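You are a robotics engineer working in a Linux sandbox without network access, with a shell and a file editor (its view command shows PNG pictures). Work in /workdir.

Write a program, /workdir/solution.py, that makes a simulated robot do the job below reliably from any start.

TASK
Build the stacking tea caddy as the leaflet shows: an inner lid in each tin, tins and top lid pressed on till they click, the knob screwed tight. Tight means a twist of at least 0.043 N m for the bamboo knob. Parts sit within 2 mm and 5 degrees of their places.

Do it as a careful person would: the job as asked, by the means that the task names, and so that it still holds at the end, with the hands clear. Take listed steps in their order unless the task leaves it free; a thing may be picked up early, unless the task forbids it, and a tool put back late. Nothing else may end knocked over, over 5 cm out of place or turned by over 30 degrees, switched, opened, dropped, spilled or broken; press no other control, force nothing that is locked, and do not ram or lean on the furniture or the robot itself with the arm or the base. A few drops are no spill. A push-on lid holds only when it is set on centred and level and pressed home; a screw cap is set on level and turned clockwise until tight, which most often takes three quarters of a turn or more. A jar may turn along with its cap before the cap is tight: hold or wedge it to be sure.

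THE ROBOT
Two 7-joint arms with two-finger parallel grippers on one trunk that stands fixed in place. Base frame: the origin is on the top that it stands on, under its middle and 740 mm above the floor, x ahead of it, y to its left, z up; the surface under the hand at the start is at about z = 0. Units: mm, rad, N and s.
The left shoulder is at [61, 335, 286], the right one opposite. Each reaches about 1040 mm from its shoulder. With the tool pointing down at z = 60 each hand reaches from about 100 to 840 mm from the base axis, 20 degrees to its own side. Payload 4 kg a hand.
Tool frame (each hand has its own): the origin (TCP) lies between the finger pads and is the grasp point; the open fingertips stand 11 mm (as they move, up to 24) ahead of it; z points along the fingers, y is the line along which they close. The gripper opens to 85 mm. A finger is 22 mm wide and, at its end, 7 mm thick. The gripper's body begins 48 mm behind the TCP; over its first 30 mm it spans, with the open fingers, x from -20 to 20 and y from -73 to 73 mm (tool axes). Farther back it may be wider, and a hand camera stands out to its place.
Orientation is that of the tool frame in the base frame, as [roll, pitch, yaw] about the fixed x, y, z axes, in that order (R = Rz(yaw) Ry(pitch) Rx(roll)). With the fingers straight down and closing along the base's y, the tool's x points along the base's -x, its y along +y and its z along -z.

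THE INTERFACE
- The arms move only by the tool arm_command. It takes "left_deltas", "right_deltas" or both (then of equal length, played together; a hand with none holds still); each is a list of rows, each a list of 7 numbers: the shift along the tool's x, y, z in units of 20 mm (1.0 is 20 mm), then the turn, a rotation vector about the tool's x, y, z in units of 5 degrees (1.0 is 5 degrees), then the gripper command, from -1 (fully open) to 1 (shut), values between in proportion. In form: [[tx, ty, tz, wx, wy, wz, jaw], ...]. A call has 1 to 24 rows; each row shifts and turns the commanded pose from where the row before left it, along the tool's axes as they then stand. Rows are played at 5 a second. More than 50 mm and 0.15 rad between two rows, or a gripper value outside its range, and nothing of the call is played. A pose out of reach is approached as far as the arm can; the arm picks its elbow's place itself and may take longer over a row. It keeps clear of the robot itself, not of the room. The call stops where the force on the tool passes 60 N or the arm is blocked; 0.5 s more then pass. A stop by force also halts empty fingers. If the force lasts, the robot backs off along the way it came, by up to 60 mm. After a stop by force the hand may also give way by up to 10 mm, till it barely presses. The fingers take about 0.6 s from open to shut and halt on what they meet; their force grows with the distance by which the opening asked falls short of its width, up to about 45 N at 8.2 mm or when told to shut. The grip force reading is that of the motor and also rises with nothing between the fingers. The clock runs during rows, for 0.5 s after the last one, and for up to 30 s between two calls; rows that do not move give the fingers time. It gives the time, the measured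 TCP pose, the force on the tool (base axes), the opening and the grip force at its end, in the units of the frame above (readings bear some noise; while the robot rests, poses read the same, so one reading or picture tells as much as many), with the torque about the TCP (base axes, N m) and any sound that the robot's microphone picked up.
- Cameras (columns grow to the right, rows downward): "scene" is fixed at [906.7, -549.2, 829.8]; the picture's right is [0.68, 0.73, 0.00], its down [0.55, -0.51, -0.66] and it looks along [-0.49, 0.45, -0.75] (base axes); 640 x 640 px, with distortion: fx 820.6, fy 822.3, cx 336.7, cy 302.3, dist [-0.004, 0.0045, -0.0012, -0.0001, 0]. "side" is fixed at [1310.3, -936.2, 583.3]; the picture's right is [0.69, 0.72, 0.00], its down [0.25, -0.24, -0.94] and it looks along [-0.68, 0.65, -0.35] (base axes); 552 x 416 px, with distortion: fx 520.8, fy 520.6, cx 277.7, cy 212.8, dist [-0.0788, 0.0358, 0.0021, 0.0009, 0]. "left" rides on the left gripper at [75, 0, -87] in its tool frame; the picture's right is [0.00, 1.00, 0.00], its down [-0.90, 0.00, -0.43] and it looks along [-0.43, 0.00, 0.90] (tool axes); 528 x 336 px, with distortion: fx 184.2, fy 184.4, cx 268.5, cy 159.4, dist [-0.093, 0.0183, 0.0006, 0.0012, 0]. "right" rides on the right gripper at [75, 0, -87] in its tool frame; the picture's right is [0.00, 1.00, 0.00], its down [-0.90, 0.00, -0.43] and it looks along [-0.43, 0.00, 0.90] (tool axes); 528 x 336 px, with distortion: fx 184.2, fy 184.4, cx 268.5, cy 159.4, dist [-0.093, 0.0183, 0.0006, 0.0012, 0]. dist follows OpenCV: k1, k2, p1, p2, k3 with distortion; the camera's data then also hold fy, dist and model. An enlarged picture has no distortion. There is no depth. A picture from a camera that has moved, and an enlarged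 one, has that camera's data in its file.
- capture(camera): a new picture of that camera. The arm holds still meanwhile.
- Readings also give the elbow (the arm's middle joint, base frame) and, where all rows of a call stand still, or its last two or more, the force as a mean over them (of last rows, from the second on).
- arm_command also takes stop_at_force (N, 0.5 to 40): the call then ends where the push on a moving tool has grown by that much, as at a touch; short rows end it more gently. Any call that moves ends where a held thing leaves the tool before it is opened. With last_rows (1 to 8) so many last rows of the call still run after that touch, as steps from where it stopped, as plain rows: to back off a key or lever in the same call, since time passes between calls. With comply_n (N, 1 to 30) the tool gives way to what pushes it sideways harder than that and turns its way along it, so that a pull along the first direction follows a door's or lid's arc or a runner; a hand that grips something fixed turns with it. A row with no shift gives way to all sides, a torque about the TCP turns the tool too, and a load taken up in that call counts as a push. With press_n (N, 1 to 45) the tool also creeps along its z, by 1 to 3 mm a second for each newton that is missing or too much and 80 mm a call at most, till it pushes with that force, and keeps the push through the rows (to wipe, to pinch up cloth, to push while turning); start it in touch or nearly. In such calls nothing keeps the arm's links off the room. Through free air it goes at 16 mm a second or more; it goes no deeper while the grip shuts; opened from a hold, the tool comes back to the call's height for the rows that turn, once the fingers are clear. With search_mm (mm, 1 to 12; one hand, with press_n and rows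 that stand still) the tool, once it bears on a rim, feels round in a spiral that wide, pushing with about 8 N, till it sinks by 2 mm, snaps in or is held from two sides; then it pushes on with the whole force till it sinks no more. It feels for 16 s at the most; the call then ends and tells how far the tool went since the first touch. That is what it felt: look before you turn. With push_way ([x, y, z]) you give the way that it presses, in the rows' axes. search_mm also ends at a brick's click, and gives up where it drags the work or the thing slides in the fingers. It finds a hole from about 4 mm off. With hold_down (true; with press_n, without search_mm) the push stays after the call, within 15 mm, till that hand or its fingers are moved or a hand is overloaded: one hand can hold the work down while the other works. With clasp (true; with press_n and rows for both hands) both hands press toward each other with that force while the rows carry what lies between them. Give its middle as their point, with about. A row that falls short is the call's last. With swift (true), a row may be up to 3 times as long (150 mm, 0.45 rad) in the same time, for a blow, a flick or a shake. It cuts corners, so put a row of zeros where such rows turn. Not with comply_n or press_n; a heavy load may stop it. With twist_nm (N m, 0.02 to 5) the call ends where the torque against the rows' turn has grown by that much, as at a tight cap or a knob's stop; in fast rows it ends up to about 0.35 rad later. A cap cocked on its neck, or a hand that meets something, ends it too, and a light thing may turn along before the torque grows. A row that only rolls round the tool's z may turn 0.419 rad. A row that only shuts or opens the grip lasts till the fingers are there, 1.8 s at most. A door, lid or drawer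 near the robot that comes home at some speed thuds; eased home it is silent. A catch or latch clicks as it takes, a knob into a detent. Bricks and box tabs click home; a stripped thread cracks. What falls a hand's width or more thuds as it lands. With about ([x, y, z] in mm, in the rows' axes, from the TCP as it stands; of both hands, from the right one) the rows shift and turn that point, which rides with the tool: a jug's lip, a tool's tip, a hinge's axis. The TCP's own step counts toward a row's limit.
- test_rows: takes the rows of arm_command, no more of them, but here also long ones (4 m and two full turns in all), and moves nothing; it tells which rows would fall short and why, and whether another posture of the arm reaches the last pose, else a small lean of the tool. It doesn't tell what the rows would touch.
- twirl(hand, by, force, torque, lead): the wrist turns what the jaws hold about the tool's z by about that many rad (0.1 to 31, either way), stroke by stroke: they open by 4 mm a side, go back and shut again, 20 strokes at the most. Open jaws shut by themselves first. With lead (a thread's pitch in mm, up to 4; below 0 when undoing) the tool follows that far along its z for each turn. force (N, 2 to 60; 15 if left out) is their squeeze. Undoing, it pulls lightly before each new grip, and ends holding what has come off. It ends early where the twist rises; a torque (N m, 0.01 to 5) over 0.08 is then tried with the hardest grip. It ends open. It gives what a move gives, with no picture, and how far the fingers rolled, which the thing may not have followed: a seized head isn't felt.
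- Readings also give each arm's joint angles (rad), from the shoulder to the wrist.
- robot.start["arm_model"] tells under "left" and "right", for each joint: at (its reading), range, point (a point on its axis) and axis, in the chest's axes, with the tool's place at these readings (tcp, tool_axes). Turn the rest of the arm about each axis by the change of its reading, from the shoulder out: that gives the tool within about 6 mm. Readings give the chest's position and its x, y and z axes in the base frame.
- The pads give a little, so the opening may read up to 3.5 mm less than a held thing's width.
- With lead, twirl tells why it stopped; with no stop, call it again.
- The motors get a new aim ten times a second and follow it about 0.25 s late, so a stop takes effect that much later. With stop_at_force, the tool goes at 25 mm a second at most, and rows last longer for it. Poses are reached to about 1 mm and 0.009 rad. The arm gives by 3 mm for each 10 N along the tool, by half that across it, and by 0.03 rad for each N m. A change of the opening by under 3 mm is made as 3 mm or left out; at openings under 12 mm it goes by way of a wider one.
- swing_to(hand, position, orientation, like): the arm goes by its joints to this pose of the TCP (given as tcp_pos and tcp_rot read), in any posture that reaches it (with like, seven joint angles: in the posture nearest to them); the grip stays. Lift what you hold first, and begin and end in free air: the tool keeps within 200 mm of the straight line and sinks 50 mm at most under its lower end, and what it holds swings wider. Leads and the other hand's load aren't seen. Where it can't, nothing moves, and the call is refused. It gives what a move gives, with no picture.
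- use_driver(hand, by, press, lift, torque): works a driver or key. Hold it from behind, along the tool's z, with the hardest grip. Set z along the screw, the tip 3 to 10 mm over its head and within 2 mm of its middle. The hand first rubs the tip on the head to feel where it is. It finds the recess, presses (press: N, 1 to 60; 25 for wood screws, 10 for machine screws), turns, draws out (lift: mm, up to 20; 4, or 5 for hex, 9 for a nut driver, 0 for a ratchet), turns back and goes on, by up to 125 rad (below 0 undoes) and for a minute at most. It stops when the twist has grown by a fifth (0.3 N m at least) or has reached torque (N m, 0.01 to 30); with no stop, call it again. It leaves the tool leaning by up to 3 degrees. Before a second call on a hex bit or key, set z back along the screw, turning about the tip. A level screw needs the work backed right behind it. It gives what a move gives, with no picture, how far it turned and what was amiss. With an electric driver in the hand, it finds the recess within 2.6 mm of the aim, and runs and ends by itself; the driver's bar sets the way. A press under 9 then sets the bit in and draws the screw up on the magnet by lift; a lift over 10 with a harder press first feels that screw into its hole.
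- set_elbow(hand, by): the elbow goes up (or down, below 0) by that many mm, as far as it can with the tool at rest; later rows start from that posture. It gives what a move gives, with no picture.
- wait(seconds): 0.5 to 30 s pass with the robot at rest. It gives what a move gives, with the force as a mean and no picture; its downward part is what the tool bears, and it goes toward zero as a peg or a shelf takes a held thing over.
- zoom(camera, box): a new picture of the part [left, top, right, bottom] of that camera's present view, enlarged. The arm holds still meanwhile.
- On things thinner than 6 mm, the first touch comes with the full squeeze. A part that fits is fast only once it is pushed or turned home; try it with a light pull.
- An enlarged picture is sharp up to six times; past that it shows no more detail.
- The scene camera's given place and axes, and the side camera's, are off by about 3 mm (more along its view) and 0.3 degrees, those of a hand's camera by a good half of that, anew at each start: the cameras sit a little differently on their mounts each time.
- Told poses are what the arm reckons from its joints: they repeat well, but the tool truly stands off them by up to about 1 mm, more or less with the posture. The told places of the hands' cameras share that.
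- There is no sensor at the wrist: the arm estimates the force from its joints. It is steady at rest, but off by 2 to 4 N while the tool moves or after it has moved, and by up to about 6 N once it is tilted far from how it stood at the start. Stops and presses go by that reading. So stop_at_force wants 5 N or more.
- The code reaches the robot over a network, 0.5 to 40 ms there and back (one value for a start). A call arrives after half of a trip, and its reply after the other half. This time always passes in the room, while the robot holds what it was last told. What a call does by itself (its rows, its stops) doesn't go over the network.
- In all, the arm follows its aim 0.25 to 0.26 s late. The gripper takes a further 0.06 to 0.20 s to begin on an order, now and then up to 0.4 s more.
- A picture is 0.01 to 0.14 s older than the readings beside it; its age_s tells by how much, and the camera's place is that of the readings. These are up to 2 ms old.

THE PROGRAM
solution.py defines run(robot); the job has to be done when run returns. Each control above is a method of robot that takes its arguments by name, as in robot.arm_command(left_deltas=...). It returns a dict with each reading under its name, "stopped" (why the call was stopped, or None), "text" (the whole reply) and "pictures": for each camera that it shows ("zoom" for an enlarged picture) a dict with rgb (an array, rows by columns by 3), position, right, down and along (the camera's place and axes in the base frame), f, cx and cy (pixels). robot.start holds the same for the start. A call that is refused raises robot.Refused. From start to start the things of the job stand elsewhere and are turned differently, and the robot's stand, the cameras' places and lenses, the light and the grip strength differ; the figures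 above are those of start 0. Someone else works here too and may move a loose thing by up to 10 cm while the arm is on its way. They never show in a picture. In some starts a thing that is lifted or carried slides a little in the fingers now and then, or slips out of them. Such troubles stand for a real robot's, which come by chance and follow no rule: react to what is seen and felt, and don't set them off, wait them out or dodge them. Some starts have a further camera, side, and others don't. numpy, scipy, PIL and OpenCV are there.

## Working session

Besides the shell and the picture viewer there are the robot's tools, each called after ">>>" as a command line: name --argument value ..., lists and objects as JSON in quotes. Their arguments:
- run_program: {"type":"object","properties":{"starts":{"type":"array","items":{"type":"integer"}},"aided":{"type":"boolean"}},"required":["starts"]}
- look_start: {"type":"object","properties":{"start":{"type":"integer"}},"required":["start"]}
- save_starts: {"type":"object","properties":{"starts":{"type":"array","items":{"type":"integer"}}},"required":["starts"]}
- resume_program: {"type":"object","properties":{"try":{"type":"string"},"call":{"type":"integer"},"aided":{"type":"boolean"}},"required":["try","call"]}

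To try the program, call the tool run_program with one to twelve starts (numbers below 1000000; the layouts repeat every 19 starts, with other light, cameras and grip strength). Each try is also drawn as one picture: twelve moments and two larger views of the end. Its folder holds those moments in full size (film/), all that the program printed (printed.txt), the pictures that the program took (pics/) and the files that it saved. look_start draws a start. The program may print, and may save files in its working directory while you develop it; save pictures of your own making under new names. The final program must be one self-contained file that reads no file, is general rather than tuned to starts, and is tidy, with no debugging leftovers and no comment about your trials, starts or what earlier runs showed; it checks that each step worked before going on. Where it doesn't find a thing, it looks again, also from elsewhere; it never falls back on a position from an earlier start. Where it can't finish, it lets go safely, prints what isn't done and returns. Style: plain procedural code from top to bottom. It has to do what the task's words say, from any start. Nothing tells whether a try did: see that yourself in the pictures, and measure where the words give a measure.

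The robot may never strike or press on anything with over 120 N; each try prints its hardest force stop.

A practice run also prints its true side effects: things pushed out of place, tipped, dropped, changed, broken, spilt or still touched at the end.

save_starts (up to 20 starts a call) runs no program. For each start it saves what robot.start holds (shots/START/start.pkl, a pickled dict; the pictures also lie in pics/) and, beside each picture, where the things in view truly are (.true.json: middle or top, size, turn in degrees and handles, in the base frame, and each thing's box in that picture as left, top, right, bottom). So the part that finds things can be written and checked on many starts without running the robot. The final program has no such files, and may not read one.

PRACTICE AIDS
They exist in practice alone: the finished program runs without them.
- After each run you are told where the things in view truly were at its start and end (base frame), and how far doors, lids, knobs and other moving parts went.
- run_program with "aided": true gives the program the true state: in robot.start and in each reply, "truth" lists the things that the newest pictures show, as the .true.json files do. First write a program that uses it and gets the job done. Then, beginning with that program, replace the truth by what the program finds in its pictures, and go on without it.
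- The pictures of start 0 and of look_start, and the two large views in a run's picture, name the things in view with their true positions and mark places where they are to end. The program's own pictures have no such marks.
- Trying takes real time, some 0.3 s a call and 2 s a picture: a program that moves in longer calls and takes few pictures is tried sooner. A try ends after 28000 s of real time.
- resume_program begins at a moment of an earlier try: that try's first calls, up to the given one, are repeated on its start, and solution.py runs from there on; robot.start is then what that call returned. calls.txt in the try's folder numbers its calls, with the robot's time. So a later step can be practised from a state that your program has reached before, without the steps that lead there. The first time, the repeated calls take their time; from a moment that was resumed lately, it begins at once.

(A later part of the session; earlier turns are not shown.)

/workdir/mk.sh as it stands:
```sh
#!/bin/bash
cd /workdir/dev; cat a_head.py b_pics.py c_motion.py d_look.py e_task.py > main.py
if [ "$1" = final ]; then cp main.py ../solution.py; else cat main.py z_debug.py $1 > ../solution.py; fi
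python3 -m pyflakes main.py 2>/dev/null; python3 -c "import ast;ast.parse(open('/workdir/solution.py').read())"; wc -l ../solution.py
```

```bash
cd /workdir; ./mk.sh; wc -l dev/*.py; cat dev/a_head.py dev/b_pics.py
```

```text
1060 ../solution.py
    78 dev/a_head.py
   190 dev/b_pics.py
   193 dev/c_motion.py
   143 dev/d_look.py
    17 dev/dbg.py
    62 dev/det.py
    44 dev/e1.py
    14 dev/e10.py
    20 dev/e11.py
    33 dev/e12.py
    62 dev/e2.py
    28 dev/e3.py
    21 dev/e4.py
    53 dev/e5.py
    78 dev/e6.py
    14 dev/e7.py
    19 dev/e8.py
    18 dev/e9.py
   376 dev/e_task.py
    25 dev/geo.py
    21 dev/kin.py
    66 dev/lib0.py
    94 dev/lib1.py
   132 dev/lib2.py
   980 dev/main.py
    13 dev/mont.py
    13 dev/pj.py
    13 dev/t1.py
    12 dev/t2.py
    43 dev/t3.py
    23 dev/t4.py
    27 dev/t5.py
     8 dev/t6.py
    15 dev/t7.py
    15 dev/t8.py
   192 dev/vd.py
   130 dev/vis.py
    22 dev/x1.py
    12 dev/x2.py
     7 dev/x3.py
    80 dev/z_debug.py
  3406 total
"""Builds the stacking tea caddy: three tins with inner lids, the top lid and the screwed-on knob.

Lengths are in mm, angles in rad. A hand's pose is (position, heading, tilt): the heading is the side that its
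camera stands out to, and a tilt above 0 points the fingers that way. A part's pose is the middle of its
underside (origin) and its axes.
"""
from collections import namedtuple
from contextlib import suppress

import cv2
import numpy as np
from scipy.spatial.transform import Rotation

# Turned shapes as (radius, height): the section, the rings that show as edges, and the upright walls.
SHAPES = {
    'foot': dict(section=[(0, 6), (50, 6), (50, 14.5), (42, 14.5), (42, 19.4), (39, 22.2), (26, 22.2), (26, 30.3),
                          (25, 31.2), (0, 31.2)],
                 rings=[(42, 19.4), (39, 22.2), (26, 22.2), (26, 30.3), (25, 31.2)],
                 walls=[]),
    'tin': dict(section=[(0, 0), (28.4, 0), (28.4, 47.6), (25.8, 48), (25.8, 57), (24.6, 57), (24.6, 21), (0, 21)],
                rings=[(28.5, 0), (28.5, 2.5), (28.1, 47.8), (26, 48), (25.8, 57), (24.6, 57)],
                walls=[(28.4, 0, 48), (25.8, 48, 57)]),
    'inner': dict(section=[(0, 0), (24.4, 0), (24.4, 6), (25.6, 6), (25.6, 7.2), (23, 7.2), (23, 1.2), (6.5, 1.2),
                           (6.5, 15.4), (5.4, 16.4), (0, 16.4)],
                  rings=[(25.7, 7), (23, 7.2), (23, 1.2), (6.5, 1.5), (6.5, 15.4)],
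                  walls=[(6.5, 1.2, 15.4)]),
    'top': dict(section=[(0, 0), (28.6, 0), (28.6, 21), (26.6, 23), (3, 23), (3, 32), (2, 33), (0, 33)],
                rings=[(28.6, 0), (28.6, 2.5), (28.6, 21), (26.6, 23), (3, 23.2), (3, 32), (2, 33)],
                walls=[(28.6, 0, 21), (3, 23, 32)]),
    'knob': dict(section=[(0, 0), (9, 0), (9, 7.5), (14, 11), (14, 22), (11, 25), (0, 25)],
                 rings=[(9, 0), (14, 11), (14, 22), (11, 25)],
                 walls=[(9, 0, 7.5), (14, 11, 22)]),
}

# ring: a (radius, height) that has the colour; patch: least and largest area of that colour in view.
Part = namedtuple('Part', 'shape radius height colour ring patch')
PARTS = {
    'foot': Part('foot', 62, 31, 'bamboo', (33, 22.2), (1500, 9000)),
    'green tin': Part('tin', 28.5, 57, 'green', (28.4, 25), (200, 5000)),
    'red tin': Part('tin', 28.5, 57, 'red', (28.4, 25), (200, 5000)),
    'blue tin': Part('tin', 28.5, 57, 'blue', (28.4, 25), (200, 5000)),
    'top lid': Part('top', 28.5, 33, 'dark', (28.6, 14), (300, 5000)),
    'knob': Part('knob', 14, 25, 'bamboo', (12.5, 23.5), (200, 1300)),
    'inner lid': Part('inner', 26, 16.4, 'dark', (6.5, 10), (50, 900)),
}

# level: the height on the part at which the pads take it; depth: how far ahead of the TCP that point lies;
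# floor: the lowest that a fingertip may go; proud: how far above its place the part rests until it is pressed or
# screwed home; push: how far the hand aims past that, to feel it rest (an inner lid would only tip in the fingers);
# press: the opening and the height at which the fingertips press it home.
Grip = namedtuple('Grip', 'width opening level depth floor proud push press')
GRIPS = {
    'tin': Grip(57, 73, 36, 6, 3, 2, 5, (43, 57)),
    'inner': Grip(13, 25, 11, 19, 3.5, 0, 0, None),
    'top': Grip(57, 73, 12, 10, 2.5, 2, 5, (24, 23)),
    'knob': Grip(28, 44, 16.5, 12, 2.5, 6.5, 5, None),
}

# The leaflet's steps, each with the height of the part's underside in the finished caddy.
STEPS = [('green tin', 22), ('inner lid', 73), ('red tin', 70), ('inner lid', 121), ('blue tin', 118),
         ('inner lid', 169), ('top lid', 166), ('knob', 189)]

SIDE = {'left': 1, 'right': -1}
OTHER = {'left': 'right', 'right': 'left'}
UP = np.array([0, 0, 1.0])
USUAL_POSTURE = np.array([-0.76, 0, 0, 1.57, 0, 1.57, 0])
GOOD_MATCH, SURE_MATCH = 0.33, 0.42
TIGHT = 0.08  # N m: the 0.043 that the knob needs, and a margin for the noise of the readings

Seen = namedtuple('Seen', 'match origin axes')
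job = {}
arms = {}


class Trouble(Exception):
    """A step did not go as planned."""


# ---------------------------------------------------------------- pictures

def project(view, points):
    """Pixels of points given in the base frame."""
    d = points - view['position']
    depth = np.maximum(d @ view['along'], 1.0)
    x, y = d @ view['right'] / depth, d @ view['down'] / depth
    if 'dist' in view:
        k1, k2, p1, p2, k3 = view['dist']
        r2 = x * x + y * y
        gain = 1 + r2 * (k1 + r2 * (k2 + r2 * k3))
        x, y = x * gain + 2 * p1 * x * y + p2 * (r2 + 2 * x * x), y * gain + p1 * (r2 + 2 * y * y) + 2 * p2 * x * y
    return np.stack([view['cx'] + view['f'] * x, view['cy'] + view.get('fy', view['f']) * y], -1)


def on_plane(view, pixel, z):
    """The point at height z that a pixel looks at."""
    lens = np.array([[view['f'], 0, view['cx']], [0, view.get('fy', view['f']), view['cy']], [0, 0, 1]])
    x, y = cv2.undistortPoints(np.array([[pixel]], float), lens, view.get('dist')).ravel()
    ray = view['along'] + x * view['right'] + y * view['down']
    return view['position'] + ray * (z - view['position'][2]) / min(ray[2], -1e-6)


def sample(image, pixels):
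    flat = np.float32(pixels).reshape(-1, pixels.shape[-2], 2)
    return cv2.remap(image, flat, None, cv2.INTER_LINEAR).reshape(pixels.shape[:-1] + image.shape[2:])


def circle(radius, height, angles):
    return np.c_[radius * np.cos(angles), radius * np.sin(angles), np.full(len(angles), float(height))]


def outline(shape, eye):
    """Edge points of a part that can be seen from the eye, and their tangents, all in the part's frame."""
    points, tangents = [], []
    for r, z in SHAPES[shape]['rings']:
        angles = np.linspace(0, 2 * np.pi, int(12 + 1.6 * r), endpoint=False)
        points.append(circle(r, z, angles))
        tangents.append(circle(1, 0, angles + np.pi / 2))
    for r, low, high in SHAPES[shape]['walls']:
        if np.hypot(*eye[:2]) > r + 0.3 * abs(eye[2]):
            angles = np.arctan2(eye[1], eye[0]) + np.array([-1, 1]) * np.arccos(r / np.hypot(*eye[:2]))
            for z in np.arange(low + 1, high, 3.0):
                points.append(circle(r, z, angles))
                tangents.append([UP, UP])
    points, tangents = np.vstack(points), np.vstack(tangents)
    solid = np.zeros((600, 600), np.uint8)
    cv2.fillPoly(solid, [np.int32(np.array(SHAPES[shape]['section']) * 8 + [0, 8])], 1)
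    solid = cv2.erode(solid, np.ones((5, 5), np.uint8))
    rays = (eye - points) / np.linalg.norm(eye - points, axis=1, keepdims=True)
    steps = points[:, None] + rays[:, None] * np.arange(0.5, 80, 0.5)[:, None]
    cells = np.clip([steps[..., 2] * 8 + 8, np.hypot(steps[..., 0], steps[..., 1]) * 8], 0, 599).astype(int)
    visible = ~solid[cells[0], cells[1]].any(1)
    return points[visible], tangents[visible]


def edge_field(view, blur):
    """Each pixel's edge as a vector: its length the strength (0 to 1), its angle twice the edge's."""
    blur = round(blur * 4) / 4
    if blur not in view['edges']:
        image = cv2.GaussianBlur(np.sqrt(view['rgb'].astype(np.float32) + 4), (0, 0), blur)
        gx, gy = (cv2.Sobel(image, -1, *way, scale=blur / 8) for way in ((1, 0), (0, 1)))
        field = np.dstack([(gy * gy - gx * gx).mean(2), -2 * (gx * gy).mean(2)])
        size = np.sqrt(np.linalg.norm(field, axis=2, keepdims=True)) + 1e-6
        view['edges'][blur] = field / size / (size + 0.25)
    return view['edges'][blur]


def freedom(shifts, turns=()):
    """Rows for fit: each the largest shift, or the largest turn as a rotation vector, to try either way."""
    return np.array([[*shift, 0, 0, 0] for shift in shifts] + [[0, 0, 0, *turn] for turn in turns], float)


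def fit(view, shape, origin, axes, moves, hidden=None):
    """Lay a part's outline on the picture's edges: a search over the moves, then least squares."""
    points, tangents = outline(shape, (view['position'] - origin) @ axes)
    if hidden:
        visible = ~hidden(origin + points @ axes.T)
        points, tangents = points[visible], tangents[visible]
    count = len(moves)

    def posed(amounts):
        change = np.atleast_2d(amounts) @ moves
        turned = Rotation.from_rotvec(change[:, 3:]).as_matrix() @ axes
        return origin + change[:, :3] + (axes - turned)[:, :, 2] * points[:, 2].mean(), turned

    def drawn(amounts):
        origins, turned = posed(amounts)
        world = origins[:, None] + points @ turned.transpose(0, 2, 1)
        pixels = project(view, world)
        way = project(view, world + 0.1 * tangents @ turned.transpose(0, 2, 1)) - pixels
        return pixels, np.arctan2(way[..., 1], way[..., 0])

    def strength(blur, pixels, angles):
        edges = sample(edge_field(view, blur), pixels)
        return edges[..., 0] * np.cos(2 * angles) + edges[..., 1] * np.sin(2 * angles)

    scale = view['f'] / np.linalg.norm(origin - view['position'])
    travel = np.linalg.norm(drawn(np.eye(count))[0] - drawn(np.zeros(count))[0], axis=2).mean(1)
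    coarse, fine = max(0.8, 0.8 * scale), max(0.7, 0.25 * scale)
    while np.prod(2 * (travel // coarse) + 1) > 4000:
        coarse *= 1.1
    grid = np.stack(np.meshgrid(*[np.arange(-n, n + 1) / max(n, 1) for n in travel // coarse]), -1).reshape(-1, count)
    results = []
    for amounts in grid[np.argsort(-strength(coarse, *drawn(grid)).mean(1))[:4]]:
        for window in np.repeat([coarse, 0.5 * coarse + 0.5 * fine, fine], 4) + 0.3:
            pixels, angles = drawn(amounts + np.vstack([np.zeros(count), 0.01 * np.eye(count)]))
            normals = np.c_[-np.sin(angles[0]), np.cos(angles[0])]
            offsets = np.linspace(-2.5, 2.5, 21)[:, None] * window
            across = np.maximum(strength(fine, pixels[0] + offsets[..., None] * normals, angles[0]), 0)
            across *= np.exp(-0.25 * (offsets / window) ** 2)
            slopes = ((pixels[1:] - pixels[0]) * normals).sum(2) / 0.01
            weighted = slopes * across.max(0)
            amounts = amounts + np.linalg.solve(weighted @ slopes.T + 2 * np.eye(count),
                                                weighted @ offsets[across.argmax(0), 0] - 2 * amounts)
        origins, turned = posed(amounts)
        results.append(Seen(strength(fine, *drawn(amounts)).mean(), origins[0], turned[0]))
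    return max(results, key=lambda seen: seen.match)


def table_colour(view):
    """The middle colour of the picture where it shows the table, against which other colours are judged."""
    spots = np.stack(np.meshgrid(np.arange(80, 900, 10.0), np.arange(-250, 250, 10.0), [0.0]), -1).reshape(-1, 3)
    pixels = project(view, spots)
    inside = ((pixels > 0) & (pixels < np.array(view['rgb'].shape[1::-1]) - 1)).all(1)
    inside &= (spots - view['position']) @ view['along'] > 0.5 * np.linalg.norm(spots - view['position'], axis=1)
    return np.median(sample(view['rgb'], pixels[inside]) if inside.sum() > 20 else view['rgb'].reshape(-1, 3), 0) + 1


def colour_mask(view, colour):
    """Where the picture has that colour. The tins' glossy walls look paler when seen steeply from above."""
    smooth = cv2.GaussianBlur(view['rgb'].astype(np.float32), (0, 0), 0.6)
    r, g, b = (smooth / view['grey'] + 0.03).transpose(2, 0, 1)
    pale = 0.45 if view['steep'] else 1
    if colour == 'green':
        return (g > 1.35 ** pale * r) & (g > 1.2 ** pale * b)
    if colour == 'red':
        return (r > 1.65 ** pale * g) & (r > 1.65 ** pale * b)
    if colour == 'blue':
        return (b > 1.6 ** pale * r) & (b > 1.35 ** pale * g)
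    if colour == 'bamboo':
        return (r > 1.3 * b) & (g > 1.13 * b) & (r > 1.06 * g) & (r < 1.55 * g) & (r > 0.45)
    if colour == 'dark':
        return np.maximum(np.maximum(r, g), b) < 0.62
    return (g > 0.5) & (g < 1.3) & (abs(r - b) < 0.2 * g)


def colour_share(view, colour, points):
    return sample(np.float32(colour_mask(view, colour)), project(view, points)).mean()


def patches(view, name):
    """Places on the table where the picture has a patch of the part's colour and size."""
    part = PARTS[name]
    _, _, stats, centres = cv2.connectedComponentsWithStats(np.uint8(colour_mask(view, part.colour)))
    places = []
    for area, centre in zip(stats[1:, cv2.CC_STAT_AREA], centres[1:]):
        place = on_plane(view, centre, part.ring[1])
        ray = place - view['position']
        size = area * (ray @ view['along']) ** 3 / view['f'] ** 2 / np.linalg.norm(ray)
        if part.patch[0] < size < part.patch[1] and 0 < place[0] < 1050 and abs(place[1]) < 520:
            places.append(place * [1, 1, 0])
    return places


def middle(name, seen):
    return seen.origin + seen.axes[:, 2] * PARTS[name].height / 2


def recognise(view, name, place, span):
    """The part as it stands or lies within span of a place on the table; its match is 0 if the colours are wrong."""
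    part = PARTS[name]
    slides = span * np.eye(3)[:2]
    best = fit(view, part.shape, place * [1, 1, 0], np.eye(3), freedom(slides))
    if best.match < 0.45 and part.shape in ('tin', 'knob'):
        for yaw in np.arange(0, 2 * np.pi, np.pi / 6):
            axes = Rotation.from_euler('ZY', [yaw, np.pi / 2]).as_matrix()
            origin = np.r_[place[:2], part.radius] - axes[:, 2] * part.height / 2
            lying = fit(view, part.shape, origin, axes, freedom(slides, [0.27 * UP]))
            best = max(best, lying, key=lambda seen: seen.match)
    eye = (view['position'] - best.origin) @ best.axes
    front = np.linspace(-0.9, 0.9, 15)
    ring = best.origin + circle(*part.ring, np.arctan2(eye[1], eye[0]) + front) @ best.axes.T
    around = middle(name, best) * [1, 1, 0] + circle(part.radius * 1.3 + 9, 0, np.arange(0, 2 * np.pi, 0.15))
    wall_hidden = part.shape == 'tin' and np.hypot(*eye[:2]) < part.radius + 0.25 * eye[2]
    if (wall_hidden or colour_share(view, part.colour, ring) > 0.4) and colour_share(view, 'table', around) > 0.3:
        return best
    return best._replace(match=0)
```

```bash
cd /workdir; cat dev/c_motion.py dev/d_look.py
```

```text
# ---------------------------------------------------------------- moving

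def call(control, **arguments):
    """Use one of the robot's controls, keep its readings, and count the joints that click shut or pop open."""
    try:
        reply = getattr(job['robot'], control)(**arguments)
    except job['robot'].Refused as refusal:
        raise Trouble(f'{control} was refused: {refusal}')
    if 'clock' in reply:
        job['now'] = reply
    for line in reply['text'].splitlines():
        if line.startswith('heard'):
            job['clicks'] += line.count('snap') - line.count('pop')
    return reply


def wrap(angle):
    return (angle + np.pi) % (2 * np.pi) - np.pi


def frame(heading, tilt):
    return Rotation.from_euler('ZY', [heading, -tilt]).as_matrix() @ np.diag([1.0, -1, -1])


def tool(hand):
    """The measured position and axes of the tool."""
    now = job['now']
    return np.array(now[hand + '_tcp_pos'], float), Rotation.from_euler('xyz', now[hand + '_tcp_rot']).as_matrix()


def force(hand):
    now = job['now']
    return np.array(now.get(hand + '_mean force', now[hand + '_force']), float)


def width(hand):
    return job['now'][hand + '_gripper_width']


def fingertip(opening):
    """How far the fingertips stand ahead of the TCP."""
    return 24 - 13 * (opening / 85) ** 2.6


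def shoulder(hand):
    return np.array([60, 330.0 * SIDE[hand], 286])


def outward(hand, point):
    """The heading away from the shoulder, at which the wrist is in the middle of its range."""
    return np.arctan2(point[1] - shoulder(hand)[1], point[0] - shoulder(hand)[0])


def adopt_pose(hand, heading_near):
    """Take the measured pose as the commanded one."""
    position, axes = tool(hand)
    heading = heading_near + wrap(np.arctan2(axes[0, 1], -axes[1, 1]) - heading_near)
    arms[hand].update(position=position, axes=axes, heading=heading, tilt=np.arctan2(axes[2, 0], -axes[2, 2]))


def reaches(hand, position, heading, tilt):
    """Whether the arm gets there with its elbow up and room to spare in its elbow and wrist."""
    fingers = frame(heading, tilt)[:, 2]
    wrist = position - 309 * fingers
    span = wrist - shoulder(hand)
    distance, bearing = np.linalg.norm(span), outward(hand, wrist)
    if not 265 < distance < 718 or abs(heading - bearing) > 2.4:
        return False
    pitch = np.arcsin(span[2] / distance) - np.arccos((314 ** 2 + distance ** 2 - 421 ** 2) / (2 * 314 * distance))
    return circle(np.cos(pitch), np.sin(pitch), [bearing])[0] @ fingers > np.cos(1.9)


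def play(hand, rows, **options):
    for first in range(0, len(rows), 24):
        reply = call('arm_command', **{hand + '_deltas': rows[first:first + 24]}, **options)
        touched = reply['stopped'] and 'as much as was asked' in reply['text']
        if 'out of reach' in reply['text'] or (reply['stopped'] and not touched):
            adopt_pose(hand, outward(hand, tool(hand)[0]) - SIDE[hand] * reply[hand + '_joint angles'][6])
            if arms[hand]['pressing'] and 'left the tool' in reply['text']:
                return False
            raise Trouble(reply['stopped'] or 'a pose was out of reach')
        if touched:
            return True
    return False


def grip_row(hand):
    return [0, 0, 0, 0, 0, 0, 1 - 2 * arms[hand]['opening'] / 85]


def grip(hand, opening):
    arms[hand]['opening'] = opening
    play(hand, [grip_row(hand)])


def follow(hand, poses, step=35, turn=0.13, loaded=False, **options):
    """Go through the poses and come to rest; True if a touch stopped it. Unless the hand is loaded, its offset
    at rest is averaged into the commanded pose, so that later moves make up for it."""
    arm, rows = arms[hand], []
    start, start_axes = arm['position'], arm['axes']
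    for position, heading, tilt in poses:
        shift, swing = position - arm['position'], np.array([heading - arm['heading'], tilt - arm['tilt']])
        count = int(max(1, np.ceil(np.linalg.norm(shift) / step), np.ceil(np.linalg.norm(swing) / turn)))
        for left in range(count - 1, -1, -1):
            axes = frame(*([heading, tilt] - swing * left / count))
            rotation = np.degrees(Rotation.from_matrix(arm['axes'].T @ axes).as_rotvec())
            rows.append([*map(float, np.r_[shift / count @ arm['axes'] / 20, rotation / 5]), grip_row(hand)[6]])
            arm['axes'] = axes
        arm.update(position=np.array(position, float), heading=heading, tilt=tilt)
    touched = play(hand, rows + [grip_row(hand)] * (0 if options else 2), **options)
    position, axes = tool(hand)
    if touched:
        way = (arm['position'] - start) / np.linalg.norm(arm['position'] - start)
        arm['position'] = start + way * ((position - start) @ way)
    elif not loaded and not options:
        arm['position'] = arm['position'] + 0.6 * (position - arm['position'])
        if Rotation.from_matrix(start_axes.T @ arm['axes']).magnitude() > 0.05:
            arm['axes'] = Rotation.from_matrix([axes, arm['axes']]).mean([0.3, 0.7]).as_matrix()
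    return touched


def move(hand, position, **options):
    return follow(hand, [(position, arms[hand]['heading'], arms[hand]['tilt'])], **options)


def feel(hand, position, step=3):
    """Go straight to the position unless something is touched first; True if it was."""
    return move(hand, position, step=step, stop_at_force=7)


def settle(hand, position):
    """Come down to the position in steps. The arm ignores a small correction unless it is part of a longer move."""
    for rise in (9, 4.5, 0):
        move(hand, position + rise * UP)


def gate(hand):
    """The pose high beside the caddy by which the hand comes to the work and leaves it."""
    position = np.r_[0.5 * (job['axis'][hand][:2] + [380, 150 * SIDE[hand]]), 335]
    return position, outward(hand, position), 0


def travel(hand, position, heading, tilt, hanging=25):
    """Go to a pose low over the loose parts and high over the caddy. The load hangs that far below the TCP."""
    arm = arms[hand]
    if arm['parked']:
        park(OTHER[hand])
        arm['parked'] = False
        follow(hand, [gate(hand)])
    start = np.r_[arm['position'], arm['heading'], arm['tilt']]
    end = np.r_[position, heading, tilt]
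    poses = []
    for share in np.linspace(0, 1, int(np.linalg.norm(end[:2] - start[:2]) / 30) + 2):
        pose = start + share * (end - start)
        beyond = max(0, np.linalg.norm(pose[:2] - job['axis'][hand][:2]) - 170)
        lowest = max(80, job['height'] + 18 - 1.5 * beyond) + hanging
        poses.append((np.r_[pose[:2], max(pose[2], lowest)], *pose[3:]))
    follow(hand, poses + [(position, heading, tilt)])


def park(hand):
    """Take the hand up and out to its own side, clear of the work, and bring its arm back to the usual posture."""
    arm = arms[hand]
    if arm['parked']:
        return
    if arm['position'][2] < 330 and job['axis']:
        travel(hand, *gate(hand))
    position = np.array([290, 550.0 * SIDE[hand], 390])
    heading = outward(hand, position)
    follow(hand, [(np.r_[arm['position'][:2], max(arm['position'][2], 335)], arm['heading'], arm['tilt']),
                  (position, heading, 0)])
    arm['parked'] = True
    if np.abs(job['now'][hand + '_joint angles'] - USUAL_POSTURE).max() > 0.4:
        call('swing_to', hand=hand, position=position.tolist(), like=USUAL_POSTURE.tolist(),
             orientation=Rotation.from_matrix(frame(heading, 0)).as_euler('xyz').tolist())
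        adopt_pose(hand, heading)


def press(hand, clicks):
    """Push down, giving way sideways, until that many joints are shut or the push reaches 50 N; then ease off."""
    arm = arms[hand]
    idle = arm['idle force']
    down = -circle(0.25, 1, [outward(hand, arm['position'])])[0]
    for _ in range(18):
        load = force(hand) - idle
        if job['clicks'] >= clicks or load[2] > 50:
            break
        move(hand, arm['position'] + 2.4 * down + np.clip(0.3 * load, -1, 1) * [1, 1, 0], loaded=True)
    load = force(hand) - idle
    move(hand, arm['position'] - 0.6 * max(load[2], 0) * down, step=4, loaded=True)
    return job['clicks'] >= clicks or load[2] > 50


# ---------------------------------------------------------------- looking

def as_view(picture, camera):
    """A picture with its camera's data as arrays, and a hand camera's place put right by its calibration."""
    view = {key: np.array(value, float) if isinstance(value, list) else value for key, value in picture.items()}
    if camera in arms:
        view['position'] = view['position'] + tool(camera)[1] @ arms[camera]['mount error']
    return dict(view, edges={}, grey=job['grey'].get(camera), steep=camera in arms)


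def capture(camera):
    view = as_view(call('capture', camera=camera)['pictures'][camera], camera)
    view['grey'] = job['grey'][camera] = table_colour(view)
    return view


def zoom(camera, centre, radius):
    """An enlarged picture of what lies within the radius of a point."""
    wide = dict(job['cameras'][camera])
    if camera in arms:
        position, axes = tool(camera)
        wide.update({key: axes @ wide[key] for key in ('right', 'down', 'along')})
        wide['position'] = position + axes @ wide['position']
    size = np.array(wide['rgb'].shape[1::-1])
    half = max(16, radius * wide['f'] / np.linalg.norm(centre - wide['position']))
    pixel = np.clip(project(wide, centre), 8, size - 8)
    box = [*np.maximum(pixel - half, 0), *np.minimum(pixel + half, size)]
    return as_view(call('zoom', camera=camera, box=[int(edge) for edge in box])['pictures']['zoom'], camera)


def spot(camera, wide, name, count, near=None):
    """Add up to count more of that part to the loose parts: guessed in a wide picture, confirmed in a zoom."""
    guesses = [recognise(wide, name, place, PARTS[name].radius + 6) for place in patches(wide, name)
               if near is None or np.linalg.norm(place[:2] - near[:2]) < 160]
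    for guess in sorted(guesses, key=lambda seen: -seen.match)[:count + 3]:
        centre = middle(name, guess)
        taken = any(np.linalg.norm(centre - middle(*loose)) < 32 for loose in job['loose'])
        if count and guess.match > 0.15 and not taken:
            seen = recognise(zoom(camera, centre, PARTS[name].radius * 1.3 + 22), name, centre, 8)
            if seen.match > GOOD_MATCH:
                job['loose'].append((name, seen))
                count -= 1


def known(name):
    return [seen for other, seen in job['loose'] if other == name]


def forget(seen):
    job['loose'] = [loose for loose in job['loose'] if loose[1] is not seen]


def survey(wanted):
    """Look for the parts still to be put on until the wanted ones are known: with the fixed cameras, then with
    the hands from above."""
    lookouts = [(camera, None) for camera in job['cameras'] if camera not in arms]
    lookouts += [(hand, x) for x in (450, 250, 620) for hand in SIDE]
    for camera, x in lookouts:
        if all(len(known(name)) >= wanted.count(name) for name in wanted):
            break
        for hand in SIDE:
            park(hand)
        if x:
            arms[camera].update(parked=False, opening=85)
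            follow(camera, [(np.array([x, 260.0 * SIDE[camera], 350]), SIDE[camera] * np.pi / 2, -0.3)])
        wide = capture(camera)
        for name in PARTS:
            if len(known(name)) < job['to fetch'].count(name):
                spot(camera, wide, name, job['to fetch'].count(name) - len(known(name)))


def find(name):
    survey([name])
    if not known(name):
        raise Trouble(f'the {name} is nowhere to be seen')
    return known(name)[0]


def look_at_stack(hand, name, base, turn=0):
    """Hover over the caddy and measure the part on top, which should have its underside at that height."""
    part = PARTS[name]
    origin = np.r_[job['axis'][hand][:2], base]
    position = np.r_[origin[:2], max(job['height'], base + part.height) + 55]
    travel(hand, position, outward(hand, origin) + turn, 0)
    centre = origin + UP * part.height * 0.7
    view = zoom(hand, centre, part.radius * 0.9 + 20)
    ray = (centre - view['position']) / np.linalg.norm(centre - view['position'])
    seen = fit(view, part.shape, origin, np.eye(3), freedom([*5 * np.eye(3)[:2], 6 * ray]))
    return fit(view, part.shape, seen.origin, seen.axes, freedom([*2 * np.eye(3)[:2], 3 * ray], 0.1 * np.eye(3)[:2]))


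def axis_point(name, seen):
    """The point of a part's axis near its top, which the pictures fix best."""
    return seen.origin + seen.axes[:, 2] * PARTS[name].height * 0.75


def calibrate(hand):
    """Look at the foot from three sides: that tells where it is and how the camera sits on this hand."""
    place = job['axis'][hand]
    travel(hand, np.r_[place[:2], 170], outward(hand, place), 0)
    wide = capture(hand)
    nearby = [recognise(wide, 'foot', patch, 25) for patch in patches(wide, 'foot')]
    best = max(nearby, key=lambda seen: seen.match, default=None)
    if best is None or best.match < 0.25:
        raise Trouble('the foot is not where it was seen')
    job['axis'][hand] = best.origin
    equations, places = [], []
    for turn in (-1.5, 1.5, 0):
        seen = look_at_stack(hand, 'foot', 0, turn)
        if seen.match < GOOD_MATCH:
            raise Trouble('the foot does not show clearly')
        equations.append(np.c_[np.eye(3)[:, :2], -tool(hand)[1]])
        places.append(axis_point('foot', seen) - UP * PARTS['foot'].height * 0.75)
    solution = np.linalg.lstsq(np.vstack(equations), np.concatenate(places), rcond=None)[0]
    job['axis'][hand] = np.r_[solution[:2], 0]
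    arms[hand]['mount error'] = arms[hand]['mount error'] + solution[2:]


def look_in_hand(hand, name, held):
    """Measure how the part lies in the fingers. Like held, the answer is in the tool's frame."""
    part = PARTS[name]
    position, axes = tool(hand)
    if abs(width(hand) - GRIPS[part.shape].width) > 4:
        raise Trouble(f'the {name} is not in the fingers')
    origin, turned = position + axes @ held.origin, axes @ held.axes
    view = zoom(hand, origin + turned[:, 2] * part.height * 0.6, part.radius + part.height * 0.3 + 12)

    def behind_fingers(points):
        eye = (view['position'] - position) @ axes
        rays = (points - view['position']) @ axes
        shares = np.minimum((np.array([[11], [0], [-11]]) - eye[0]) / rays[:, 0], 1)
        crossings = eye + shares[..., None] * rays
        inside = (crossings[..., 0] < 11.5) & (crossings[..., 2] < fingertip(width(hand)) + 1)
        return (inside & (abs(crossings[..., 1]) > width(hand) / 2 - 1)).any(0)

    fits = [fit(view, part.shape, origin, turned, freedom((axes * spans).T, [axes[:, 1] * pitch]), behind_fingers)
            for spans, pitch in (([2.5, 1.5, 2.5], 0.05), ([7, 1.5, 9], 0.3))]
    seen = fits[1] if fits[1].match > fits[0].match + 0.03 else fits[0]
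    if seen.match < 0.2:
        raise Trouble(f'the {name} does not show in the fingers')
    return Seen(seen.match, (seen.origin - position) @ axes, axes.T @ seen.axes)
```

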